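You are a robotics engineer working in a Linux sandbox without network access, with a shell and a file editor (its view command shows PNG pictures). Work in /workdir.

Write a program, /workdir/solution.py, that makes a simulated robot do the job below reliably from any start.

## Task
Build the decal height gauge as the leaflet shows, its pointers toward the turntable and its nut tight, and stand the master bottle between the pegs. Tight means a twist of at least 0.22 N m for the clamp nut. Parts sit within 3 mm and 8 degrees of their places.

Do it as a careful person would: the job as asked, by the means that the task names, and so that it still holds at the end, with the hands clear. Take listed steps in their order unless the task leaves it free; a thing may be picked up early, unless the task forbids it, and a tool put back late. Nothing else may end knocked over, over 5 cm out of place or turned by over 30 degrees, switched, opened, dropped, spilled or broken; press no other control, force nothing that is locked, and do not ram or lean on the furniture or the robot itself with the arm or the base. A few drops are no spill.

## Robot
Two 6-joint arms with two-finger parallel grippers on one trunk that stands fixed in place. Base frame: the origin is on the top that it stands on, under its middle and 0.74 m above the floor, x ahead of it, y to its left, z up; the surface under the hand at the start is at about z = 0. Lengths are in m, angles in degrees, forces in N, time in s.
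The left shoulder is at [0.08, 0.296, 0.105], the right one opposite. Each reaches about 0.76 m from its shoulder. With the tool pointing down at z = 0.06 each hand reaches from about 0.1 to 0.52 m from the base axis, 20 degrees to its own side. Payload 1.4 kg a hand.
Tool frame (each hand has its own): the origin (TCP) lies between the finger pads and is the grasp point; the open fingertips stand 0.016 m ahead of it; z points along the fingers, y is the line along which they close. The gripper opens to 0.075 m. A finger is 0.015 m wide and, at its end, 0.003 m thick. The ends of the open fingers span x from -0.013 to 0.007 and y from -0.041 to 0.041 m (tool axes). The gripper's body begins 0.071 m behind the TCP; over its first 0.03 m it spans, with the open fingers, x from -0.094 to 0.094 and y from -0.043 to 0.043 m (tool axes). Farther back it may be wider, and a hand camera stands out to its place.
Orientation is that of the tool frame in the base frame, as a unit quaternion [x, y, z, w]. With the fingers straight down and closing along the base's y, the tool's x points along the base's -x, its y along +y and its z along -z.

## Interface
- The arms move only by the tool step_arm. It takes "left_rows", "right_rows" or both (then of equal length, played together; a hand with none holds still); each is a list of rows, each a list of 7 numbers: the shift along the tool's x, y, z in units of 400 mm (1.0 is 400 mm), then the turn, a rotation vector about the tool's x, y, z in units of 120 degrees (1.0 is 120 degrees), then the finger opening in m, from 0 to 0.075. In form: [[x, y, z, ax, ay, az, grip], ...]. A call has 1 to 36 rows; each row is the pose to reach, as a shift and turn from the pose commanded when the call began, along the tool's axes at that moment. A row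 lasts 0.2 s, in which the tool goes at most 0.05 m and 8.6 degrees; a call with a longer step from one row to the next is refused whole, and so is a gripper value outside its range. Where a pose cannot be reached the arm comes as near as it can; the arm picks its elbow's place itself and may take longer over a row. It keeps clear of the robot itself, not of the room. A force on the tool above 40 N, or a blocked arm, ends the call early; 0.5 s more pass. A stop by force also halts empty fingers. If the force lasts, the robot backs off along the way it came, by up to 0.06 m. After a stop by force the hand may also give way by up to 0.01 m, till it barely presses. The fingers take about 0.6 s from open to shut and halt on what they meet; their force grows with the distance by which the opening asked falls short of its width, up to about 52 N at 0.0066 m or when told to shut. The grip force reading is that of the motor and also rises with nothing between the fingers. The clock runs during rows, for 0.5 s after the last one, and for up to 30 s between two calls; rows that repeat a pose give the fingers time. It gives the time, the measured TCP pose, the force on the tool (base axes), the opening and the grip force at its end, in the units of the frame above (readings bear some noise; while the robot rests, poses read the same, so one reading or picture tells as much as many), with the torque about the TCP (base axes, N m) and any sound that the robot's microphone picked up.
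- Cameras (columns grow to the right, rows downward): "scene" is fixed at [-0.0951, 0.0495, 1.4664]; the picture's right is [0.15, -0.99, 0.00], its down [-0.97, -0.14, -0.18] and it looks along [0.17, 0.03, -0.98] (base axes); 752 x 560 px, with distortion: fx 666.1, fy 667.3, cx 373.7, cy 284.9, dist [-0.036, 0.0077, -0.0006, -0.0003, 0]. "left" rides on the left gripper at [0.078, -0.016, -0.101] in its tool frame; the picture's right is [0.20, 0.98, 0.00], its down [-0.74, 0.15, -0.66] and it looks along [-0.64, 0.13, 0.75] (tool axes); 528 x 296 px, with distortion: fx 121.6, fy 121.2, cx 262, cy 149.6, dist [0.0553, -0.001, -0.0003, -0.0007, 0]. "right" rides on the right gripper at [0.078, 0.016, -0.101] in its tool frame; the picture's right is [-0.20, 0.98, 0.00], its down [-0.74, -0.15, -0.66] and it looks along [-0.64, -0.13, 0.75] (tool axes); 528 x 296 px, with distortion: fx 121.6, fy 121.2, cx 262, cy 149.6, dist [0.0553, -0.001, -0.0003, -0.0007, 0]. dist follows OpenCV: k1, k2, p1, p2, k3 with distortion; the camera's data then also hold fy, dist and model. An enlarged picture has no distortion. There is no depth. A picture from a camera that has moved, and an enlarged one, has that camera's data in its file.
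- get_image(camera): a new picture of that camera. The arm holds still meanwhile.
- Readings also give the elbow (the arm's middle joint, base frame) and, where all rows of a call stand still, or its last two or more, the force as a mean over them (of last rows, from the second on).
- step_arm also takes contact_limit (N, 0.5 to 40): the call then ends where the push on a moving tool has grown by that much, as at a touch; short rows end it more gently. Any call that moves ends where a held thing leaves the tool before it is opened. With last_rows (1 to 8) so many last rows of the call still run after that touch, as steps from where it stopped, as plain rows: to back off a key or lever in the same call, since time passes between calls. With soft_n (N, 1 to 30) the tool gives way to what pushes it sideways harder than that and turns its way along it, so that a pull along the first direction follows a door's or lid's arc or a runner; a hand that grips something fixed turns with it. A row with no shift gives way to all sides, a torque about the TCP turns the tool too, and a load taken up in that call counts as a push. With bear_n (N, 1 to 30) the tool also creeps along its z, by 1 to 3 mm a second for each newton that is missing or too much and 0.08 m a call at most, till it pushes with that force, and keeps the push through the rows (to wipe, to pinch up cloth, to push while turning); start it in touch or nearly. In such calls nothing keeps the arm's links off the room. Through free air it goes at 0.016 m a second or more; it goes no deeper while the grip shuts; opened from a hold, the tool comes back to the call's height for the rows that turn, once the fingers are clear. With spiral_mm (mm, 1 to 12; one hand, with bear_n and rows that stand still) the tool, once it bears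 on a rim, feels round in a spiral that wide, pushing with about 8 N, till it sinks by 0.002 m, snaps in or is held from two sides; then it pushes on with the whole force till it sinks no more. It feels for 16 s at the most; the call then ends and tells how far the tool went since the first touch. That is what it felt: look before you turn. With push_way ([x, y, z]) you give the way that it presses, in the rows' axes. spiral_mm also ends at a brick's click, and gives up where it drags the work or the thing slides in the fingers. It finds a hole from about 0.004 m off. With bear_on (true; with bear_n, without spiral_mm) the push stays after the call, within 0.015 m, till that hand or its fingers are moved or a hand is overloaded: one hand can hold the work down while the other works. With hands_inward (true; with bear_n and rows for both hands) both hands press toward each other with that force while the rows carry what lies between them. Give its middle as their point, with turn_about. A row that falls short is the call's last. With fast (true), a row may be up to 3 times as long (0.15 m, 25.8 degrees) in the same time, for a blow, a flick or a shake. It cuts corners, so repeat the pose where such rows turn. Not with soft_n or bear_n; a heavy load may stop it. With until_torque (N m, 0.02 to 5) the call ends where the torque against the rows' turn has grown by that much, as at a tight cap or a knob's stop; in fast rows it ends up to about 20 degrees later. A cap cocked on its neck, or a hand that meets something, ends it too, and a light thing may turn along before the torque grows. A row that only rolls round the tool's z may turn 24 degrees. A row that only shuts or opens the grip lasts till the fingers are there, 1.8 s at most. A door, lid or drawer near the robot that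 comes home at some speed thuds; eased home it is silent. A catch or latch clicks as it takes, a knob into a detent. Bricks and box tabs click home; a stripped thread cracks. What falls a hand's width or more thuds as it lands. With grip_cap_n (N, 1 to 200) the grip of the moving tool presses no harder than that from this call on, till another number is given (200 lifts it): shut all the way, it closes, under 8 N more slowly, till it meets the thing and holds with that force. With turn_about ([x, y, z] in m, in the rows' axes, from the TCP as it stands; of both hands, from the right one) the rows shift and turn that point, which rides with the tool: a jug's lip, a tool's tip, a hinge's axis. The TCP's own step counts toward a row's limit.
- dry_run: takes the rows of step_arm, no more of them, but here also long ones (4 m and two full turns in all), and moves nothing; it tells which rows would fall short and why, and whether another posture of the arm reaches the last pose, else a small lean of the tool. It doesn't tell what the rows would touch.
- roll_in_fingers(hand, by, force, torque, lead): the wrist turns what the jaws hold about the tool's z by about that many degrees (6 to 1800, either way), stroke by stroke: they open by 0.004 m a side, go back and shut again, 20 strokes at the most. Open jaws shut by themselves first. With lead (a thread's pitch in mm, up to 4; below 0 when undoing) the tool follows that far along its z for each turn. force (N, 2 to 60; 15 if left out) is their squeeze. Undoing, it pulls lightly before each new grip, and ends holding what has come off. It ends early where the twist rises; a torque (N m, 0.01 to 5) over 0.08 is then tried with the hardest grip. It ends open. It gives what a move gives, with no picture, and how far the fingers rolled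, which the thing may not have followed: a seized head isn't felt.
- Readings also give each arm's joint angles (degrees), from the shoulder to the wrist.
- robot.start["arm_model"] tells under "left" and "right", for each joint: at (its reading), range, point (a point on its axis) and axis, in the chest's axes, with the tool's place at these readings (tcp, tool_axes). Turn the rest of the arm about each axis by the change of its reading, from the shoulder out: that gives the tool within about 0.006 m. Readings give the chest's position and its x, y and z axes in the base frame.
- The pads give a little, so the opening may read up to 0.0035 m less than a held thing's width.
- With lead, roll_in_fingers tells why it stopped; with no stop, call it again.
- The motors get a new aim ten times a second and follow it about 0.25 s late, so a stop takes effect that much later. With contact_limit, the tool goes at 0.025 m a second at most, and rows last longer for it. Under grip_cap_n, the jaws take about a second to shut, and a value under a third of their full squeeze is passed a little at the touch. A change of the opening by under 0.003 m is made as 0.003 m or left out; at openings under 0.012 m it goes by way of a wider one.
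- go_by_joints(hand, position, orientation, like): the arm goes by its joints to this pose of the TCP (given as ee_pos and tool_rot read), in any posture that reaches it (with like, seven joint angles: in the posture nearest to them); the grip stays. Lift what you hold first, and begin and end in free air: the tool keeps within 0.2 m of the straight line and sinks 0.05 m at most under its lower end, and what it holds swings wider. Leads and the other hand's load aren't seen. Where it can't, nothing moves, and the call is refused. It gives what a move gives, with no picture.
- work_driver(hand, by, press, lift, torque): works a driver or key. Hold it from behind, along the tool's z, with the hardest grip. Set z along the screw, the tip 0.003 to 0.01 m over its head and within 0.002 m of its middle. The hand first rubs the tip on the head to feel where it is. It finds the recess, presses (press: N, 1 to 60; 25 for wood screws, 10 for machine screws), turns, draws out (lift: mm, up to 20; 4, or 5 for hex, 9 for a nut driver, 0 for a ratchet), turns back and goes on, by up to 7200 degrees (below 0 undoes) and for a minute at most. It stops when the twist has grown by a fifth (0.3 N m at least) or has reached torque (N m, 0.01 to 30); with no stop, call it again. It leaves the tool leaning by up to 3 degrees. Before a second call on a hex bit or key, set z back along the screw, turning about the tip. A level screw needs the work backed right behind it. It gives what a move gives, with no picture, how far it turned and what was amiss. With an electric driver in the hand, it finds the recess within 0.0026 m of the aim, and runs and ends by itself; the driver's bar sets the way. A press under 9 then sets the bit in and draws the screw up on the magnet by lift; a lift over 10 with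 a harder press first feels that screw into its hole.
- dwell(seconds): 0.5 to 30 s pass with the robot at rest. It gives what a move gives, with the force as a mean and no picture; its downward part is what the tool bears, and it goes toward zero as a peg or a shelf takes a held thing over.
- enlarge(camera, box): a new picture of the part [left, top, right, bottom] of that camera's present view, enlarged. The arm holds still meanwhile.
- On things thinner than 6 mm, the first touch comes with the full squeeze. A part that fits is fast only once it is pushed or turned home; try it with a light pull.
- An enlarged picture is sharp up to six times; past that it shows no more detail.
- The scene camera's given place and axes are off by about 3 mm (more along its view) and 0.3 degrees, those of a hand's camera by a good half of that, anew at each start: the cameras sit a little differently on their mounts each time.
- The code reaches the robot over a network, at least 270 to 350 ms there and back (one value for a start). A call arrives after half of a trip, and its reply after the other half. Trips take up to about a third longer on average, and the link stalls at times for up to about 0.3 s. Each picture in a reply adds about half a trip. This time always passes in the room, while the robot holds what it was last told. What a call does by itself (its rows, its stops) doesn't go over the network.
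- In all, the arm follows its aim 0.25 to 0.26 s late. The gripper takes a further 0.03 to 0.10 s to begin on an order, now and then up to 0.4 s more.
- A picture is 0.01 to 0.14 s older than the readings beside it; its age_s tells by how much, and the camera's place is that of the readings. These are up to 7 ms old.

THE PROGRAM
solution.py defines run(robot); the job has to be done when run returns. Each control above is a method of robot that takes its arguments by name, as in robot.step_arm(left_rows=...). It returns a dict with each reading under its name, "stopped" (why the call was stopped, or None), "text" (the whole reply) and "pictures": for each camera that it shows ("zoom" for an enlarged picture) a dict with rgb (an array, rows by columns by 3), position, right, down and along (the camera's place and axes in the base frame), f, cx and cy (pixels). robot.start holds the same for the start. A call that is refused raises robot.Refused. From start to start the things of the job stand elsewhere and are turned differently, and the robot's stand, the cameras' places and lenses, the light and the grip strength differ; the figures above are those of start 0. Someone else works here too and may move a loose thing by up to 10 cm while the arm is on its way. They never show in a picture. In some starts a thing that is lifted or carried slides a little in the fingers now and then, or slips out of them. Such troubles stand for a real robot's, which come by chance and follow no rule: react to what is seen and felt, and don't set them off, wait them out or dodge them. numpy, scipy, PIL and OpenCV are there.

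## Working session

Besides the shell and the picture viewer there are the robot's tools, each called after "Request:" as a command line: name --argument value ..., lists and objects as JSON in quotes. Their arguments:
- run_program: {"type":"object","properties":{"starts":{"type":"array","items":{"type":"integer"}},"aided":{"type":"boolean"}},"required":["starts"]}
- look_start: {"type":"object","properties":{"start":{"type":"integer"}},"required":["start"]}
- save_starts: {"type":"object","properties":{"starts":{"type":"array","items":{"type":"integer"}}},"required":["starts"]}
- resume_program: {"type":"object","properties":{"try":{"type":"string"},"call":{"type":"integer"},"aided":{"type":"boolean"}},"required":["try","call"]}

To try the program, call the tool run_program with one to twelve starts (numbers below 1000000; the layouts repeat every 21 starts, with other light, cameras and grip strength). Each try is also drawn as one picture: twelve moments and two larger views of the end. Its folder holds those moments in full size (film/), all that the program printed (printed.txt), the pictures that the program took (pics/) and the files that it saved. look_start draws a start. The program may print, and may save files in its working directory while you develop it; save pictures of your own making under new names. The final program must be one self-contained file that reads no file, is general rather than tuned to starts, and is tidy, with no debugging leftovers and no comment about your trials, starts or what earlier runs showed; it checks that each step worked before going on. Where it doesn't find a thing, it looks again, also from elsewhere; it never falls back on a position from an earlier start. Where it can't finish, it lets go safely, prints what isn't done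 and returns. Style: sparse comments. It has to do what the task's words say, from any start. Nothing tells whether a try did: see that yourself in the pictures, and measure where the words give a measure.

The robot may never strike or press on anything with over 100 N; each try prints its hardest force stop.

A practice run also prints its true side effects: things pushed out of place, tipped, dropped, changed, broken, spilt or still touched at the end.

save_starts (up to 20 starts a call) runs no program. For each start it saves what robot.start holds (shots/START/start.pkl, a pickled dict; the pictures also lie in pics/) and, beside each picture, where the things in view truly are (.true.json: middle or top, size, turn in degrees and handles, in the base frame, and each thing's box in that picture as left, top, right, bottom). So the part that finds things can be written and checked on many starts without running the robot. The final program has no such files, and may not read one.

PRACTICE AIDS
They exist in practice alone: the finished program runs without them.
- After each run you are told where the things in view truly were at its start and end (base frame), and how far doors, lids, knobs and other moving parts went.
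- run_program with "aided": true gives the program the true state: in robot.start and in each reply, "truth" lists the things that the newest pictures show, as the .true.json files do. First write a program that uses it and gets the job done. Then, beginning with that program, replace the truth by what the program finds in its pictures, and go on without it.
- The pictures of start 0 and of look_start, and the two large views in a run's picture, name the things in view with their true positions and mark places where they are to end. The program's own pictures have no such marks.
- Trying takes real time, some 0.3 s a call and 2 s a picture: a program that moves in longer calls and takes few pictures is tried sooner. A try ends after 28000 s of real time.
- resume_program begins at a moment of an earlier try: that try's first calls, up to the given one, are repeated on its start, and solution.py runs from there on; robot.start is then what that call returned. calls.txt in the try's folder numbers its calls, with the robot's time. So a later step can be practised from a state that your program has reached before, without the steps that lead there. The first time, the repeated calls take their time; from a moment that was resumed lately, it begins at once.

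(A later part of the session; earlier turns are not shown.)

```bash
cd /workdir; cat src/j_build.py
```

```text
from i_job import *
# ---
STUD_TOP, SQUARE_TOP = 0.206, 0.179  # Above the column's foot.
THREAD = 0.007  # Where the nut meets the thread, above its home.
HOVER = 0.004


class Builder(Explorer):
    """Takes the parts to their seats."""

    def __init__(self, robot):
        super().__init__(robot)
        plate, cross, column, spindle = self.plate, self.things['cross'], self.things['column'], shift(SPINDLE * MM)
        self.seats = {'bush': Station(spindle @ shift(z=0.012), plate, 0.022),
                      'bearing': Station(spindle @ shift(z=0.012), plate, 0.022),
                      'cross': Station(spindle @ shift(z=0.023) @ spin(45 * DEG), plate, 0.011),
                      'column': Station(shift(SOCKET * MM, 0, 0.013), plate, 0.019),
                      'bottle': Station(shift(z=0.014), cross, 0.016)}
        for name, turn in zip(PEGS, QUARTERS):
            self.seats[name] = Station(turn @ shift(PEG_CIRCLE * MM, 0, 0.003), cross, 0.011)
        z = 0.024
        for name in STACK + ['washer']:
            self.seats[name] = Station(shift(z=z), column, STUD_TOP - z, True)
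            z += KINDS[name].height
        self.home, self.tight = Station(shift(z=z), column), False
        self.seats['nut'] = Station(shift(z=z + THREAD), column, STUD_TOP - z - THREAD, True)

    @staticmethod
    def tool_for(arm, T):
        """The pose of the tool that brings what it holds to T."""
        return T @ inv(arm.load.pose) @ arm.pose

    def jostle(self, station):
        """The cross turns and rocks at a touch, and the column has play in its socket."""
        cross, seat = self.things['cross'], self.seats['cross'].local
        if station.parent is cross:
            level = shift(*(cross.local - seat)[:2, 3]) @ seat @ spin(yaw_of(inv(seat) @ cross.local))
            cross.attach(self.plate, level, spread((0.25, 0.25, 0.15), (0.2, 0.2, 3)))
        if station.threaded:
            station.parent.loosen(spread(0, (0.3, 0.3, 0.7)))

    def still_there(self, arm, thing, spot):
        """Looks from a hand that has come over a part whether its plan for that spot still holds."""
        was = thing.pose
        seen = [self.look(arm, [thing], spot, radius)[0] for radius in (0.1, 0.02 + min(thing.kind.shape.radius, 0.04))]
        if not any(seen):
            thing.refuted.append(thing.middle)
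            thing.misses = 1
        return not self.catch_up() and any(seen) and norm(apply(thing.pose @ inv(was), spot) - spot) < 0.012

    @staticmethod
    def take_hold(arm, thing, stance):
        """Closed jaws centre a part and square it up; they leave how far in it sits and its pitch as they were."""
        felt = inv(arm.fingers.pose) @ thing.pose @ stance.tool
        off, pitch = (apply(felt, PAD) - PAD) * [1, 0, 1], rotvec(felt[:3, :3])[1]
        doubt = 1 + 6 * norm(rotvec(stance.slant[:3, :3]))
        thing.attach(arm.fingers, shift(*PAD + off) @ spin(pitch, 1) @ shift(*-PAD) @ inv(stance.tool),
                     spread((0.8 * doubt, 0.2, 0.8 * doubt), (0.4, doubt, 0.4)), PAD)
        thing.play, arm.load, arm.payload = spread((4, 0.3, 4), (1, 6, 1)), thing, thing.kind.weight

    def pick(self, thing, move):
        """Takes a part up; False if it turns out to be elsewhere."""
        arm, stance = move.arm, move.pick

        def grasp(height=0.0):
            return shift(z=height) @ thing.pose @ stance.tool @ stance.slant @ inv(arm.fingers.local)

        self.travel(arm, arm.solve(grasp(stance.rise)), stance.opening)
        if not self.still_there(arm, thing, apply(grasp(), PAD)):
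            return False
        ahead, arm.exit, arm.span = grasp()[:3, 2] * [1, 1, 0], grasp(stance.rise), move.grip.width
        back = shift(*ahead / (norm(ahead) + 1e-9) * max(move.grip.ahead, -0.004))
        if max(norm((T - back @ arm.exit)[:2, 3]) for T in (arm.pose, arm.aimed_pose)) > 2.5 * MM:
            arm.glide(back @ arm.exit)
        if not arm.glide(back @ grasp(HOVER)) or norm((arm.pose - arm.aimed_pose)[:3, 3]) > 0.012:
            raise Trouble(f'the hand met something over the {thing.name}')
        self.look(arm, [thing], apply(grasp(), PAD), 0.012 + min(thing.kind.shape.radius, 0.04))
        for attempt, allowed in enumerate((1.4, 1.8, 2.5, 4.5)):
            done = arm.glide(grasp(), 0.012, free=attempt > 0)
            miss = inv(grasp() @ shift(*PAD)) @ arm.pose @ shift(*PAD)
            if done and norm(miss[:3, 3]) < allowed * MM and norm(rotvec(miss[:3, :3])) < 2 * DEG:
                break
        else:
            raise Trouble(f'the hand met something beside the {thing.name}')
        before = arm.pose
        arm.set_grip(0.0)
        if not arm.holds:
            arm.set_grip(stance.opening)
            thing.loosen(thing.play)
            raise Trouble(f'the fingers did not close on the {thing.name}')
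        self.take_hold(arm, thing, stance)
        if not arm.glide(shift(z=stance.rise) @ before, 0.04) or not arm.holds:
            raise Trouble(f'the {thing.name} did not come up')
        arm.exit = None
        return True

    def draw_near(self, thing, pull):
        """Pulls a part that no hand can grip where it is."""
        arm = pull.arm

        def tool(height, way=0.0):
            return shift(*thing.pose[:3, 3] + way + height * EZ) @ pull.tool @ inv(arm.fingers.local)

        self.travel(arm, arm.solve(tool(0.025)), 0.0)
        if not self.still_there(arm, thing, thing.middle):
            return
        arm.exit = tool(0.025)
        for attempt in range(2):
            arm.glide(tool(0.009))
            self.look(arm, [thing], thing.middle, 0.04)
        arm.glide(tool(-MM), 0.012, free=False)
        arm.glide(tool(-MM, pull.way), 0.025, free=False)
        gone = (arm.pose - tool(0.0))[:3, 3] * [1, 1, 0]
        arm.exit = tool(0.025, gone)
        self.settle(thing, shift(*gone) @ thing.pose, 30)
        self.leave(arm)
        self.look_for(thing, thing.middle)

    def line_up(self, arm, station, turn):
        """Brings the held part right over the mouth of its station."""
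        thing, height = arm.load, station.depth + HOVER
        focus = [thing] + [station.parent] * (station.parent not in (None, self.plate))
        for attempt in range(6):
            foot = station.at(height)[:3, 3]
            size = min(thing.kind.shape.radius, 0.045) + 0.014 + 0.15 * (thing.kind.height > 0.1)
            middle = foot + [0, 0, 0.3 * thing.kind.height * (thing.kind.height > 0.1)]
            self.look(arm, focus, middle, 0.11 if attempt == 0 else size)
            if thing.kind.height > 0.1 and station.parent:
                self.look(arm, focus, foot, 0.04 + thing.kind.shape.high[0])
            miss = inv(station.at(height) @ turn) @ thing.pose
            off, askew = norm(miss[:3, 3] * [1, 1, 0.3]), norm(rotvec(miss[:3, :3]))
            if attempt and off < (1.3 + 2 * (station.parent is None)) * MM and askew < 1.5 * DEG:
                return
            if not arm.glide(self.tool_for(arm, station.at(height) @ turn), 0.035) or not arm.holds:
                raise Trouble(f'the {thing.name} could not be lined up')

    def sink(self, arm, station, turn, height):
        """Lowers the held part to a height over its seat, working it about if it catches; tells whether it got there."""
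        thing = arm.load
        for radius in (0, 2 * MM, 3.5 * MM):
            if radius:
                lightly = station.at(max(height, station.height_of(thing.pose) - 3 * MM)) @ turn
                circle = [twist([radius * math.cos(a), radius * math.sin(a), 0, 0, 0, 20 * radius * math.sin(2 * a)])
                          for a in np.arange(24) * math.pi / 10]
                arm.slide(arm.solve(self.tool_for(arm, lightly @ np.array(circle))), calm=0)
            done = arm.glide(self.tool_for(arm, station.at(height) @ turn), 0.03, free=False)
            self.jostle(station)
            if not arm.holds:
                raise Trouble(f'the {thing.name} left the fingers')
            if not done or station.height_of(thing.pose) < max(height + 2.5 * MM, (4 if station.parent else 10) * MM):
                return done
        return False

    def insert(self, move, turn):
        arm, station = move.arm, move.station
        end = move.place.short or -MM
        mouths = [station.depth, station.depth - STUD_TOP + SQUARE_TOP][:1 + station.threaded]
        for attempt in range(3):
            self.line_up(arm, station, turn)
            if all(self.sink(arm, station, turn, height) for height in [h - 0.006 for h in mouths if h - 0.008 > end] + [end]):
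                return
            arm.glide(shift(z=station.depth + HOVER - station.height_of(arm.load.pose)) @ arm.pose, 0.03, free=False)
        raise Trouble(f'the {arm.load.name} does not go home')

    def cross_error(self, arm):
        cross = self.things['cross']
        seen = self.look(arm, [cross], cross.middle, 0.065)[0]
        return yaw_of(inv(self.seats['cross'].at(0)) @ cross.pose) if seen else 0.0

    def square_cross(self, arm):
        """Turns the cross back to its bearing by the peg that a hand still holds in it."""
        cross = self.things['cross']
        for attempt in range(2):
            error, seat = self.cross_error(arm), self.seats['cross'].at(0)
            if abs(error) < 2.2 * DEG:
                return
            arm.glide(seat @ spin(-error) @ inv(seat) @ arm.aimed_pose, 0.01, free=False)
            cross.attach(self.plate, cross.local @ spin(-error), spread((0.3, 0.3, 0.15), (0.2, 0.2, 2)))

    def release(self, move, turn):
        arm, station, thing = move.arm, move.station, move.arm.load
        T = thing.pose
        arm.set_grip(move.place.opening)
        arm.load, arm.payload = None, 0.0
        if station.parent:
            self.put_on(thing, station, station.local)
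        else:
            self.settle(thing, shift(*(T - station.local @ turn)[:2, 3]) @ station.local @ turn, 2)

    @staticmethod
    def put_on(thing, station, local):
        turnable = bool(thing.kind.folds)
        thing.attach(station.parent, local, spread((0.5, 0.5, 2), (0.7, 0.7, 1.2 * turnable)))
        thing.known, thing.misses, thing.play = True, 0, spread((1, 1, 6), (3, 3, 5 * turnable))

    def leave(self, arm):
        """Takes a hand straight back to where it left the free air."""
        if arm.exit is not None:
            way_out, arm.exit = arm.exit, None
            arm.glide(way_out, free=False) if arm.load else arm.follow([arm.line(way_out, 12)], pace=0.4)

    def check_seat(self, arm, thing, seen=()):
        """Looks whether a part that was let go at its seat sits there; else, how far it got."""
        station, turnable = self.seats[thing.name], bool(thing.kind.folds)
        size = min(thing.kind.shape.radius, 0.05) + 0.02
        self.jostle(station)
        if not any([*seen, *self.look(arm, [thing], station.at(0.01)[:3, 3], size)]):
            self.look_along(arm, thing, station)
        height = station.height_of(thing.pose)
        if height > 3 * MM or norm((inv(station.at(0)) @ thing.pose)[:2, 2]) > 6 * DEG:
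            raise Trouble(f'the {thing.name} is not on its seat')
        thing.attach(station.parent, shift(z=-height * (thing.name != 'nut')) @ thing.local,
                     spread((0.3, 0.3, 0.15), (0.2, 0.2, 0.8 * turnable)))
        thing.placed, thing.play = True, spread(0.3, (0.5, 0.5, 4 * turnable))

    def look_along(self, arm, thing, station):
        """Searches the whole way onto a station for a part that may have stuck there."""
        rest = shift(z=-station.height_of(thing.pose)) @ thing.pose
        view = self.glance(arm.camera, station.at(station.depth / 2)[:3, 3], 0.03 + station.depth / 2 + thing.kind.height)
        thing.known = False
        self.track_all(view)
        screens = self.screens(view, thing)
        best = max((self.judge(view, thing, shift(z=z) @ rest, screens, True) for z in np.arange(0, station.depth + 0.004, 0.004)),
                   key=lambda sighting: sighting.score)
        if best.score < 0.4:
            self.settle(thing, rest, 30)
            thing.misses = 1
            raise Trouble(f'the {thing.name} is not at its seat')
        self.put_on(thing, station, inv(station.parent.pose) @ best.pose @ twist(best.fit.motion))

    def place(self, move):
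        arm, station, thing = move.arm, move.station, move.arm.load
        turn = move.place.tool @ inv(move.pick.tool)
        aside = self.plate.pose[:3, 0] * 0.02 * (station is self.seats['bottle'])
        self.travel(arm, arm.solve(self.tool_for(arm, shift(*aside) @ station.at(move.place.rise) @ turn)))
        try:
            self.insert(move, turn)
            if thing.name in PEGS and station.parent:
                self.square_cross(arm)
        finally:
            arm.exit = shift(z=move.place.rise - station.height_of(thing.pose)) @ arm.pose
        self.release(move, turn)
        seen = self.look(arm, [thing], station.at(0.01)[:3, 3], min(thing.kind.shape.radius, 0.05) + 0.02)
        self.leave(arm)
        if station.parent:
            self.check_seat(arm, thing, seen)
        if thing.placed and thing.name == PEGS[-1] and abs(self.cross_error(arm)) > 4.5 * DEG:
            thing.placed = False
            raise Trouble('the cross has turned')

    def put_down(self, arm):
        """Puts what a hand holds on a free place of the bench."""
        thing, room, moves = arm.load, Room(self, arm), []
        key, held = (grip(arm.span / MM, 0), 0), Stance(0.0, inv(thing.local))
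        for rest in thing.kind.rests:
            stations = free_stations(self, room, thing, rest)
            for station, places in zip(stations, stances(room, thing.kind, stations, {key: held.tool})):
                move = best_move(arm, {key: held}, places, station)
                moves.append(move._replace(cost=move.cost + 5 * (not stands(rest))))
        if cheapest(moves).cost == math.inf:
            raise Trouble(f'no place to put the {thing.name} down')
        self.place(cheapest(moves))

    def regain(self, arm):
        """After a mishap: gets the hand free and finds out what became of the part that it held."""
        thing = arm.load
        if thing is None or arm.holds:
            return self.leave(arm)
        station, T = self.seats[thing.name], thing.pose
        arm.load, arm.payload = None, 0.0
        arm.set_grip(arm.span + 2 * SPARE)
        self.settle(thing, T, 30)
        thing.misses = 1
        self.leave(arm)
        if (station.parent.placed or station.parent is self.plate) and norm((T - station.at(0))[:2, 3]) < 0.008:
            self.put_on(thing, station, station.local)
            self.check_seat(arm, thing)

    def find_again(self, thing):
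        """Makes sure that a part, and all that stands tall and loose, is where it is believed to be."""
        self.catch_up()
        for other in self.known():
            if other is thing or other.name in ('bottle', 'column') and not other.placed:
                self.track_all(self.glance(self.scene, other.middle, 0.2))
        self.catch_up()
        self.survey([other for other in self.missing() if other is thing or other.kind.height > 0.03])
        self.survey([thing])
        if not thing.known:
            raise Defeat(f'the {thing.name} is nowhere to be seen')

    def source_of(self, thing):
        T, seat = thing.pose, self.seats[thing.name]
        if thing.parent:
            return Station(T, None, max(seat.depth - seat.height_of(T), 0.0), seat.threaded)
        depths = [fixture.kind.height - T[2, 3] for fixture in map(self.things.get, ('rack', 'holder'))
                  if fixture.known and clearance(T[:3, 3] + MM * EZ, fixture.pose, fixture.kind.solids) < 0]
        return Station(T, None, max(depths, default=0.0))

    def next_step(self, thing):
        """The part to handle next for the sake of this one, and how: itself, or one that is in its way."""
        source, seat = self.source_of(thing), self.seats[thing.name]
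        step = Planner(self, thing, source).plan(seat)
        near = [other for other in self.known() if other.name in ORDER and other.parent is None and other is not thing
                and min(norm((other.middle - T[:3, 3])[:2]) for T in (thing.pose, seat.at(0))) < 0.08 + 1.2 * other.kind.height]
        near.sort(key=lambda other: -other.kind.height)
        for count, other in enumerate(near if step.cost > 12 else (), 1):
            if Planner(self, thing, source, near[:count]).plan(seat).cost < step.cost - 5:
                aside = Planner(self, other, self.source_of(other)).move_aside()
                if aside.cost < 10:
                    return other, aside
        if step.cost == math.inf:
            for other in (thing, *near):
                other.witness = self.scene.pose[:3, 3] if other.parent is None else None
            raise Trouble(f'no hand can take the {thing.name} to its seat')
        return thing, step

    def advance(self, thing):
        self.find_again(thing)
        part, step = self.next_step(thing)
        arm, pulls = step.arm, isinstance(step, Pull)
        postures = [step.angles] if pulls else np.linspace(step.pick.angles, step.place.angles, 4)
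        self.park(arm.other, postures)
        arm.shunned.append(postures[0])
        if pulls:
            return self.draw_near(part, step)
        if self.pick(part, step):
            arm.shunned[-1] = postures[-1]
            self.place(step)
        arm.shunned.pop()

    def fit_part(self, thing):
        mishap = False
        for arm in self.arms:
            arm.shunned = []
        for attempt in range(16):
            try:
                for arm in self.arms if mishap else ():
                    self.regain(arm)
                    if arm.load:
                        self.put_down(arm)
                mishap = False
                if not thing.placed:
                    self.advance(thing)
            except Trouble as trouble:
                print(trouble)
                mishap = True
            if thing.placed:
                return
        raise Defeat(f'the {thing.name} could not be fitted')
```

```bash
cd /workdir; cat src/k_nut.py; cat dev/w2.py; cat dev/w.py
```

```text
from j_build import *
# ---
TWIST = 0.42  # N m beyond the joints' friction; well over what counts as tight.
NUT_GAP = 0.052


class Fitter(Builder):
    """Screws the nut down. The wrist cannot stand upright that high, so the whole hand swings about the stud."""

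    def widest_swing(self, nut):
        """The arm, its grasp and the turns about the stud, clockwise, of the longest free stroke."""
        yaws, swings = np.arange(360, -360, -6) * DEG, []
        for arm in self.arms:
            room = Room(self, arm, alone=True)
            for (hold, tilt), tool in grasps(nut.kind, np.eye(4)).items():
                angles = arm.solve(self.home.at(0.01) @ spin(yaws) @ tool)
                free = (arm.leeway(angles) > 5 * DEG) & (np.abs(angles[:, 4]) < 60 * DEG) & (0 < tilt < 55 * DEG)
                if free.any():
                    free[free] = room.gaps(angles[free], NUT_GAP, None, True) > 0.003
                steps = np.flatnonzero(free)
                stroke = max(np.split(steps, np.flatnonzero(np.diff(steps) > 1) + 1), key=len)
                if len(stroke) > 7:
                    swings.append((len(stroke) - 15 * norm(nut.middle - arm.origin[:3, 3]) - 3 * tilt, arm, tool, yaws[stroke]))
        if not swings:
            raise Trouble('no hand can turn the nut')
        return max(swings, key=lambda swing: swing[0])[1:]

    @staticmethod
    def twist_on(arm):
        """The clockwise torque about the stud that the motors read."""
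        force, torque = (np.array(arm.reply[arm.hand + key]) for key in ('_force', '_ft_torque'))
        return torque[2] - np.cross(arm.pose[:3, :3] @ PAD, force)[2]

    def tighten(self):
        nut, heights, idle = self.things['nut'], [], []
        arm, tool, yaws = self.widest_swing(nut)

        def poses(yaw, above=0.0):
            return self.home.at(self.home.height_of(nut.pose) + above) @ spin(yaw) @ tool @ inv(arm.fingers.local)

        def turned():
            return middle + wrap(yaw_of(inv(self.home.at(0) @ spin(middle)) @ arm.fingers.pose @ inv(tool)))

        def swing(to, grip, press=0.0, **options):
            shares = np.linspace(0, 1, int(abs(to - turned()) / (6.2 * DEG)) + 2)
            return arm.sweep(arm.solve(poses(turned() + (to - turned()) * shares, -press * shares)), grip, **options)

        def measure():
            nut.loosen(spread((0.1, 0.1, 0.7), (0.3, 0.3, 0)))
            if self.look(arm, [nut], nut.middle - [0, 0, 0.005], 0.03)[0]:
                heights.append(self.home.height_of(nut.pose))

        def inch_on():
            """Turns on in small steps; True once the twist is reached."""
            friction = np.clip(np.median(idle), 0.08, 0.25) if idle else 0.15
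            for yaw in np.arange(turned() - 4 * DEG, yaws[-1], -4 * DEG):
                arm.play(arm.aims_for(arm.solve(poses(np.full(2, yaw)))))
                if self.twist_on(arm) > friction + TWIST:
                    return True
            return False

        middle, arm.span = yaws.mean(), nut.kind.grips[0].width
        self.park(arm.other, arm.solve(poses(yaws[::3], 0.02)))
        self.travel(arm, arm.solve(poses(middle, 0.025)), NUT_GAP)
        self.look(arm, [nut], nut.middle, 0.05)
        arm.exit = poses(middle, 0.025)
        arm.glide(poses(middle))
        for stroke in range(20 + int(4 * math.pi * THREAD / 0.00125 / np.ptp(yaws))):
            swing(yaws[0], NUT_GAP)
            measure()
            stalled = len(heights) > 3 and heights[-4] - heights[-1] < 0.3 * MM
            free = swing(yaws[-1], 0.0, 0.005 if stalled else 0.002, until_torque=0.25)
            if not arm.holds:
                raise Trouble('the fingers missed the nut')
            if free:
                idle.append(self.twist_on(arm))
            elif inch_on():
                if self.home.height_of(nut.pose) < 1.5 * MM:
                    break
                swing(yaws[0], 0.0)
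        else:
            raise Trouble('the nut does not come tight')
        twist = self.twist_on(arm)
        # Tightening drags the column and its pointers to the end of their play; this brings them back.
        swing(turned() + 4.5 * DEG, 0.0)
        arm.set_grip(NUT_GAP)
        swing(middle, NUT_GAP)
        self.leave(arm)
        self.tight = True
        print(f'nut tightened; the motors read {twist:.2f} N m')

    def clamp(self):
        for attempt in range(3):
            try:
                return self.tighten()
            except Trouble as trouble:
                print(trouble)
                for arm in self.arms:
                    if arm.exit is not None:
                        arm.set_grip(NUT_GAP)
                        self.leave(arm)
        raise Defeat('the nut could not be tightened')

    def build(self):
        if not self.plate.known:
            self.get_ready()
            self.calibrate()
            self.survey([self.things[name] for name in ORDER + ['leaflet']])
        for name in ORDER:
            if name == 'bottle' and not self.tight:
                self.clamp()
            if not self.things[name].placed:
                self.fit_part(self.things[name])

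    def stand_back(self):
        for arm in self.arms:
            try:
                self.leave(arm)
                if arm.load:
                    self.put_down(arm)
            except Trouble as trouble:
                print(trouble)
            if not arm.load and self.plate.known:
                self.park(arm)


def run(robot):
    fitter = Fitter(robot)
    try:
        fitter.build()
    except (Trouble, Defeat, robot.Refused) as trouble:
        print(trouble)
    fitter.stand_back()
    undone = [name for name in ORDER if not fitter.things[name].placed] + ['tightening the nut'] * (not fitter.tight)
    print('not done: ' + ', '.join(undone) if undone else 'done')
import os, pickle, glob, time, traceback, types
STOP = None
KN = {'bronze bush': 'bush', 'thrust bearing': 'bearing', 'turntable cross': 'cross', 'centring peg': 'peg', 'square column': 'column',
      'thick washer': 'washer', 'clamp nut': 'nut', 'master bottle': 'bottle'}
np.set_printoptions(precision=1, suppress=True, linewidth=200)


class Spy:
    k = 0

    def __init__(self, robot):
        self.r, self.start, self.Refused, self.n, self.t, self.truth = robot, robot.start, robot.Refused, 0, robot.start['time_s'], None

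    def __getattr__(self, name):
        def call(**kw):
            self.n += 1
            r = getattr(self.r, name)(**kw)
            self.t = r.get('time_s', self.t)
            if r.get('pictures'): self.truth = r.get('truth'); self.k += 1
            odd = [l for l in r['text'].split('\n') if 'sound' in l.lower() or 'reach' in l or 'heard' in l]
            if r.get('stopped') or odd: LOG('  !!', name, r.get('stopped'), odd)
            return r
        return call


def LOG(*a):
    with open('log.txt', 'a') as f: print(f'{SPY.n:4d} {SPY.t:6.1f}', *a, file=f)


_print = print
def print(*a, **k):
    _print(*a, **k)
    if not k: LOG('** ', *a)


def overlay(W, view):
    im = np.ascontiguousarray(view.rgb[..., ::-1]); eye = inv(view.camera.pose)
    for t in W.known():
        f = view.cache.get(t.name)
        if f is None: continue
        o = Outline(view, t.kind.shape, eye @ t.pose, W.screens(view, t))
        for p in view.pixels(apply(eye @ t.pose, o.P))[::2]:
            cv2.circle(im, tuple(np.round(p * 16).astype(int).tolist()), 6, (0, 255, 255) if f.score >= SEEN else (0, 0, 255), -1, cv2.LINE_AA, 4)
    return im


class Dev(Fitter):
    def twist_on(self, arm):
        r = arm.reply; n = inv(self.home.at(0)) @ arm.pose @ shift(*PAD); tw = Fitter.twist_on(arm)
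        LOG(f'  nut h {self.home.height_of(self.things["nut"].pose) * 1000:.2f} pad', n[:3, 3] * 1000, f'yaw {math.atan2(n[1, 1], n[0, 1]) / DEG:.1f} gap {arm.gap * 1000:.1f} tw {tw:.2f}')
        return tw

    def clamp(self):
        self.save('clamp'); LOG('== clamp'); super().clamp()

    def frames(self):
        out = {'scene': self.scene, **self.things}
        for a in self.arms: out.update({a.hand + 'root': a.root, a.hand + 'cam': a.camera, a.hand + 'fing': a.fingers, a.hand: a})
        return out

    def save(self, tag):
        F = self.frames(); names = {id(v): k for k, v in F.items()}; st = {}
        for k, f in F.items():
            d = {n: v for n, v in vars(f).items() if n not in ('belief', 'robot', 'other', 'kind', 'cached', 'camera', 'fingers', 'root', 'reply')}
            for n in ('parent', 'load'):
                if d.get(n) is not None: d[n] = names[id(d[n])]
            st[k] = d
        start = {k: v for k, v in self.first.items() if k != 'pictures'}
        start['pictures'] = {k: {**p, 'rgb': p['rgb'].shape} for k, p in self.first['pictures'].items()}
        pickle.dump(dict(st=st, tight=self.tight, x=self.belief.x, P=self.belief.P.astype(np.float64), start=start, n=SPY.n), open(f'ck_{SPY.n:04d}_{tag.replace(" ", "_")}.pkl', 'wb'))

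    def restore(self, ck):
        self.tight = ck.get('tight', False); F = self.frames(); self.belief.x, self.belief.P = ck['x'], ck['P']
        for k, d in ck['st'].items():
            for n, v in d.items():
                if n in ('low', 'high', 'ball_links', 'ball_places', 'radii'): continue
                setattr(F[k], n, F[v] if n in ('parent', 'load') and v is not None else v)

    def true_pose(self, thing):
        best = None
        for t in SPY.truth or ():
            if KN.get(t['name'], t['name']) == thing.name.rstrip(' 1234'):
                yaw = t['yaw'] * DEG; p = np.array([*t['centre'][:2], t['foot_top_z'][0]])
                if 'pointer' in thing.name: yaw += np.pi; p[:2] -= 0.0245 * np.array([np.cos(yaw), np.sin(yaw)])
                if thing.name == 'cross': yaw += np.pi / 4
                if best is None or norm(p - thing.pose[:3, 3]) < norm(best[0] - thing.pose[:3, 3]): best = p, yaw, t['tilt']
        return best

    def track_all(self, view, focus=()):
        t0 = time.process_time(); dbt = self.doubtful(); out = super().track_all(view, focus); txt = []
        txt += [f'{t.name} DROPPED' for t in dbt if not t.known] + [f'{t.name} sure' for t in dbt if t.known and t.witness is None]
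        for t in self.known():
            f = view.cache.get(t.name)
            if f is not None and (t in focus or t is self.plate or (f.score < SEEN and f.share > 0.5)):
                tp = self.true_pose(t); e = ''
                if tp is not None and t in focus: e = f' e={(t.pose[:3, 3] - tp[0]) * 1000}' + (f'y{wrap(yaw_of(t.pose) - tp[1], 2 * np.pi / t.kind.folds) / DEG:.1f}' if t.kind.folds else '') + f't{tp[2]:.0f}'
                txt.append(f'{t.name} {f.score:.2f}/{f.share:.1f}{e}')
        fs = [view.cache[s].score for s in FINGERS.values() if view.cache.get(s)]
        LOG(f'    see {view.camera.name} z{view.f / view.camera.focal[0]:.1f}', '; '.join(txt), f'fing {np.round(fs, 2).tolist()}' if fs else '', f'{time.process_time() - t0:.1f}s')
        with open('views.pkl', 'ab') as f: pickle.dump(dict(n=SPY.n, k=SPY.k, cam=view.camera.name, f=view.f, centre=view.centre, eye=view.camera.pose, poses={t.name: t.pose for t in self.known()}, truth=SPY.truth, arms=[(a.fingers.pose, a.gap) for a in self.arms]), f)
        os.makedirs('ov', exist_ok=True); cv2.imwrite(f'ov/{SPY.n:04d}.jpg', overlay(self, view), [1, 88])
        return out

    def find(self, view, thing, *a):
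        ok = super().find(view, thing, *a)
        if ok: LOG('    found', thing.name, thing.pose[:3, 3] * 1000, f'up {thing.pose[2, 2]:.1f} score {ok:.2f}')
        return ok

    def fit_part(self, thing):
        self.save(thing.name); LOG('==', thing.name)
        if thing.name == STOP: raise Trouble('dev stop')
        return super().fit_part(thing)

    def pick(self, thing, move):
        LOG(f' pick {thing.name} {move.arm.hand} grip {thing.kind.grips.index(move.grip)} tilt {math.acos(-(thing.pose @ move.pick.tool)[2, 2]) / DEG:.0f} slant {norm(rotvec(move.pick.slant[:3, :3])) / DEG:.0f} cost {move.cost:.1f} short {move.place.short * 1000:.0f}', 'relay' * (move.station.parent is None))
        return super().pick(thing, move)

    def draw_near(self, thing, pull):
        LOG(f' pull {thing.name} {pull.arm.hand} cost {pull.cost:.1f}', pull.way * 1000); return super().draw_near(thing, pull)

    def next_step(self, thing):
        t0 = time.process_time()
        try: return super().next_step(thing)
        finally: LOG(f'  planned in {time.process_time() - t0:.1f}s')

    def take_hold(self, arm, thing, stance):
        super().take_hold(arm, thing, stance); d = thing.local @ stance.tool
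        LOG(f'  held gap {arm.gap * 1000:.1f} off', (apply(d, PAD) - PAD) * 1000, rotvec(d[:3, :3]) / DEG)

    def sink(self, arm, station, turn, height):
        m = inv(station.at(0) @ turn) @ arm.load.pose; ok = super().sink(arm, station, turn, height); n = inv(station.at(0) @ turn) @ arm.load.pose
        LOG(f'  sink to {height * 1000:.1f}: from', m[:3, 3] * 1000, rotvec(m[:3, :3]) / DEG, 'got', n[:3, 3] * 1000, rotvec(n[:3, :3]) / DEG, ok, 'F', arm.reply[arm.hand + '_force'])
        return ok

    def travel(self, arm, angles, grip=None):
        t0 = time.process_time()
        super().travel(arm, angles, grip); LOG(f'  travel {arm.hand}', arm.q / DEG, f'{time.process_time() - t0:.1f}s')


_glide = Arm.glide
def glide(self, T, speed=0.035, free=True):
    ok = _glide(self, T, speed, free); d = inv(T) @ self.pose
    if free or not self.load: LOG('   glide err', (self.pose - T)[:3, 3] * 1000, f'{norm(rotvec(d[:3, :3])) / DEG:.1f} pay {self.payload:.1f} droop', self.droop / DEG, 'F', self.reply[self.hand + '_force'])
    return ok
Arm.glide = glide


_play = Arm.play
def play(self, aims, grip=None, **o):
    q0, a0 = self.q.copy(), self.aim.copy(); ok = _play(self, aims, grip, **o)
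    with open('moves.pkl', 'ab') as f: pickle.dump(dict(n=SPY.n, hand=self.hand, q0=q0, a0=a0, aims=np.array(aims), q=self.q, pay=self.payload, held=bool(self.load), ok=ok, F=self.reply[self.hand + '_force'], M=self.reply[self.hand + '_ft_torque']), f)
    return ok
Arm.play = play
def run(robot):
    global SPY
    SPY = Spy(robot); ck = None
    if os.path.exists('/workdir/resume.txt') and robot.start['time_s'] > 0:
        ck = pickle.load(open(glob.glob('/workdir/runs/' + open('/workdir/resume.txt').read().strip())[0], 'rb'))
        for p in ck['start']['pictures'].values(): p['rgb'] = np.zeros(p['rgb'], np.uint8)
        SPY.start, SPY.n = ck['start'], ck['n']
    W = Dev(SPY); W.first = SPY.start
    if ck:
        W.restore(ck)
        for a in W.arms: a.sure = False; a.droop = np.array([0, 0.2, 0.2, 0, 0, 0]) * DEG
    try:
        probe(W)
    except Exception as e:
        LOG(traceback.format_exc()); print(repr(e))
    W.save('end')
    W.stand_back()


def probe(W):
    out = []; dice = np.random.default_rng(1)
    for arm in W.arms:
        W.go_to_any(arm.other, [np.array([sw * arm.other.side, -10, -10, 60, 0, 0]) * DEG for sw in (60, 40, 20)])
        room = W.room(arm)
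        for sw in (0, -35, -60, 40):
            W.go_to_any(arm, [np.array([sw * arm.side, a, b, 60, 0, 0]) * DEG for a, b in ((-5, 0), (-15, -10), (-20, -20))])
            n = 0
            while n < 110:
                q = dice.uniform(np.array([-130, -50, -50, -20, -60, -116]) * DEG, np.array([130, 80, 80, 86, 60, 116]) * DEG, (400, 6))
                T = arm.origin @ links(q)[:, 5]
                keep = (T[:, 2, 3] > 0.005) & (T[:, 2, 3] < (0.08 if n % 3 else 0.35)) & (T[:, 2, 2] < 0.1) & (T[:, 0, 3] > -0.12)
                q = q[keep]
                if not len(q): continue
                b = room.to_body(q + arm.belief.x[arm.zeros]); q = q[(b < -0.02) & (b > -0.075)]
                if not len(q): continue
                q = q[0]; high = solve_joints(shift(z=0.07) @ links(q)[5])
                if not np.isfinite(high).all() or (high < arm.low + DEG).any() or (high > arm.high - DEG).any(): high = (arm.aim + 4 * q) / 5
                aims = np.vstack([np.linspace(arm.aim, high, 25)[1:], np.linspace(high, q, 13)[1:]])
                rows = [[*(T[:3, 3] / 0.4).tolist(), *(rotvec(T[:3, :3]) / (120 * DEG)).tolist(), 0.03] for T in inv(links(arm.aim)[5]) @ links(aims)[:, 5]]
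                try: txt = W.robot.r.dry_run(**{arm.hand + '_rows': rows})['text']
                except Exception as e: txt = repr(e)
                out.append((arm.hand, aims, txt, arm.other.q.copy())); n += 1
    pickle.dump(out, open('probe.pkl', 'wb'))
import os, pickle, glob, time, traceback, types
STOP = None
KN = {'bronze bush': 'bush', 'thrust bearing': 'bearing', 'turntable cross': 'cross', 'centring peg': 'peg', 'square column': 'column',
      'thick washer': 'washer', 'clamp nut': 'nut', 'master bottle': 'bottle'}
np.set_printoptions(precision=1, suppress=True, linewidth=200)


class Spy:
    k = 0

    def __init__(self, robot):
        self.r, self.start, self.Refused, self.n, self.t, self.truth = robot, robot.start, robot.Refused, 0, robot.start['time_s'], None

    def __getattr__(self, name):
        def call(**kw):
            self.n += 1
            r = getattr(self.r, name)(**kw)
            self.t = r.get('time_s', self.t)
            if r.get('pictures'): self.truth = r.get('truth'); self.k += 1
            odd = [l for l in r['text'].split('\n') if 'sound' in l.lower() or 'reach' in l or 'heard' in l]
            if r.get('stopped') or odd: LOG('  !!', name, r.get('stopped'), odd)
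            return r
        return call


def LOG(*a):
    with open('log.txt', 'a') as f: print(f'{SPY.n:4d} {SPY.t:6.1f}', *a, file=f)


_print = print
def print(*a, **k):
    _print(*a, **k)
    if not k: LOG('** ', *a)


def overlay(W, view):
    im = np.ascontiguousarray(view.rgb[..., ::-1]); eye = inv(view.camera.pose)
    for t in W.known():
        f = view.cache.get(t.name)
        if f is None: continue
        o = Outline(view, t.kind.shape, eye @ t.pose, W.screens(view, t))
        for p in view.pixels(apply(eye @ t.pose, o.P))[::2]:
            cv2.circle(im, tuple(np.round(p * 16).astype(int).tolist()), 6, (0, 255, 255) if f.score >= SEEN else (0, 0, 255), -1, cv2.LINE_AA, 4)
    return im


class Dev(Fitter):
    def twist_on(self, arm):
        r = arm.reply; n = inv(self.home.at(0)) @ arm.pose @ shift(*PAD); tw = Fitter.twist_on(arm)
        LOG(f'  nut h {self.home.height_of(self.things["nut"].pose) * 1000:.2f} pad', n[:3, 3] * 1000, f'yaw {math.atan2(n[1, 1], n[0, 1]) / DEG:.1f} gap {arm.gap * 1000:.1f} tw {tw:.2f}')
        return tw

    def clamp(self):
        self.save('clamp'); LOG('== clamp'); super().clamp()

    def frames(self):
        out = {'scene': self.scene, **self.things}
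        for a in self.arms: out.update({a.hand + 'root': a.root, a.hand + 'cam': a.camera, a.hand + 'fing': a.fingers, a.hand: a})
        return out

    def save(self, tag):
        F = self.frames(); names = {id(v): k for k, v in F.items()}; st = {}
        for k, f in F.items():
            d = {n: v for n, v in vars(f).items() if n not in ('belief', 'robot', 'other', 'kind', 'cached', 'camera', 'fingers', 'root', 'reply')}
            for n in ('parent', 'load'):
                if d.get(n) is not None: d[n] = names[id(d[n])]
            st[k] = d
        start = {k: v for k, v in self.first.items() if k != 'pictures'}
        start['pictures'] = {k: {**p, 'rgb': p['rgb'].shape} for k, p in self.first['pictures'].items()}
        pickle.dump(dict(st=st, tight=self.tight, x=self.belief.x, P=self.belief.P.astype(np.float64), start=start, n=SPY.n), open(f'ck_{SPY.n:04d}_{tag.replace(" ", "_")}.pkl', 'wb'))

    def restore(self, ck):
        self.tight = ck.get('tight', False); F = self.frames(); self.belief.x, self.belief.P = ck['x'], ck['P']
        for k, d in ck['st'].items():
            for n, v in d.items():
                if n in ('low', 'high', 'ball_links', 'ball_places', 'radii'): continue
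                setattr(F[k], n, F[v] if n in ('parent', 'load') and v is not None else v)

    def true_pose(self, thing):
        best = None
        for t in SPY.truth or ():
            if KN.get(t['name'], t['name']) == thing.name.rstrip(' 1234'):
                yaw = t['yaw'] * DEG; p = np.array([*t['centre'][:2], t['foot_top_z'][0]])
                if 'pointer' in thing.name: yaw += np.pi; p[:2] -= 0.0245 * np.array([np.cos(yaw), np.sin(yaw)])
                if thing.name == 'cross': yaw += np.pi / 4
                if best is None or norm(p - thing.pose[:3, 3]) < norm(best[0] - thing.pose[:3, 3]): best = p, yaw, t['tilt']
        return best

    def track_all(self, view, focus=()):
        t0 = time.process_time(); dbt = self.doubtful(); out = super().track_all(view, focus); txt = []
        txt += [f'{t.name} DROPPED' for t in dbt if not t.known] + [f'{t.name} sure' for t in dbt if t.known and t.witness is None]
        for t in self.known():
            f = view.cache.get(t.name)
            if f is not None and (t in focus or t is self.plate or (f.score < SEEN and f.share > 0.5)):
                tp = self.true_pose(t); e = ''
                if tp is not None and t in focus: e = f' e={(t.pose[:3, 3] - tp[0]) * 1000}' + (f'y{wrap(yaw_of(t.pose) - tp[1], 2 * np.pi / t.kind.folds) / DEG:.1f}' if t.kind.folds else '') + f't{tp[2]:.0f}'
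                txt.append(f'{t.name} {f.score:.2f}/{f.share:.1f}{e}')
        fs = [view.cache[s].score for s in FINGERS.values() if view.cache.get(s)]
        LOG(f'    see {view.camera.name} z{view.f / view.camera.focal[0]:.1f}', '; '.join(txt), f'fing {np.round(fs, 2).tolist()}' if fs else '', f'{time.process_time() - t0:.1f}s')
        with open('views.pkl', 'ab') as f: pickle.dump(dict(n=SPY.n, k=SPY.k, cam=view.camera.name, f=view.f, centre=view.centre, eye=view.camera.pose, poses={t.name: t.pose for t in self.known()}, truth=SPY.truth, arms=[(a.fingers.pose, a.gap) for a in self.arms]), f)
        os.makedirs('ov', exist_ok=True); cv2.imwrite(f'ov/{SPY.n:04d}.jpg', overlay(self, view), [1, 88])
        return out

    def find(self, view, thing, *a):
        ok = super().find(view, thing, *a)
        if ok: LOG('    found', thing.name, thing.pose[:3, 3] * 1000, f'up {thing.pose[2, 2]:.1f} score {ok:.2f}')
        return ok

    def fit_part(self, thing):
        self.save(thing.name); LOG('==', thing.name)
        if thing.name == STOP: raise Trouble('dev stop')
        return super().fit_part(thing)

    def pick(self, thing, move):
        LOG(f' pick {thing.name} {move.arm.hand} grip {thing.kind.grips.index(move.grip)} tilt {math.acos(-(thing.pose @ move.pick.tool)[2, 2]) / DEG:.0f} slant {norm(rotvec(move.pick.slant[:3, :3])) / DEG:.0f} cost {move.cost:.1f} short {move.place.short * 1000:.0f}', 'relay' * (move.station.parent is None))
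        return super().pick(thing, move)

    def draw_near(self, thing, pull):
        LOG(f' pull {thing.name} {pull.arm.hand} cost {pull.cost:.1f}', pull.way * 1000); return super().draw_near(thing, pull)

    def next_step(self, thing):
        t0 = time.process_time()
        try: return super().next_step(thing)
        finally: LOG(f'  planned in {time.process_time() - t0:.1f}s')

    def take_hold(self, arm, thing, stance):
        super().take_hold(arm, thing, stance); d = thing.local @ stance.tool
        LOG(f'  held gap {arm.gap * 1000:.1f} off', (apply(d, PAD) - PAD) * 1000, rotvec(d[:3, :3]) / DEG)

    def sink(self, arm, station, turn, height):
        m = inv(station.at(0) @ turn) @ arm.load.pose; ok = super().sink(arm, station, turn, height); n = inv(station.at(0) @ turn) @ arm.load.pose
        LOG(f'  sink to {height * 1000:.1f}: from', m[:3, 3] * 1000, rotvec(m[:3, :3]) / DEG, 'got', n[:3, 3] * 1000, rotvec(n[:3, :3]) / DEG, ok, 'F', arm.reply[arm.hand + '_force'])
        return ok

    def travel(self, arm, angles, grip=None):
        t0 = time.process_time()
        super().travel(arm, angles, grip); LOG(f'  travel {arm.hand}', arm.q / DEG, f'{time.process_time() - t0:.1f}s')


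_glide = Arm.glide
def glide(self, T, speed=0.035, free=True):
    ok = _glide(self, T, speed, free); d = inv(T) @ self.pose
    if free or not self.load: LOG('   glide err', (self.pose - T)[:3, 3] * 1000, f'{norm(rotvec(d[:3, :3])) / DEG:.1f} pay {self.payload:.1f} droop', self.droop / DEG, 'F', self.reply[self.hand + '_force'])
    return ok
Arm.glide = glide


_play = Arm.play
def play(self, aims, grip=None, **o):
    q0, a0 = self.q.copy(), self.aim.copy(); ok = _play(self, aims, grip, **o)
    with open('moves.pkl', 'ab') as f: pickle.dump(dict(n=SPY.n, hand=self.hand, q0=q0, a0=a0, aims=np.array(aims), q=self.q, pay=self.payload, held=bool(self.load), ok=ok, F=self.reply[self.hand + '_force'], M=self.reply[self.hand + '_ft_torque']), f)
    return ok
Arm.play = play
def run(robot):
    global SPY
    SPY = Spy(robot); ck = None
    if os.path.exists('/workdir/resume.txt') and robot.start['time_s'] > 0:
        ck = pickle.load(open(glob.glob('/workdir/runs/' + open('/workdir/resume.txt').read().strip())[0], 'rb'))
        for p in ck['start']['pictures'].values(): p['rgb'] = np.zeros(p['rgb'], np.uint8)
        SPY.start, SPY.n = ck['start'], ck['n']
    W = Dev(SPY); W.first = SPY.start
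    if ck:
        W.restore(ck)
        for a in W.arms: a.sure = False; a.droop = np.array([0, 0.2, 0.2, 0, 0, 0]) * DEG
    try:
        W.build(); print('DONE')
    except Exception as e:
        LOG(traceback.format_exc()); print(repr(e))
    W.save('end')
    W.stand_back()
```

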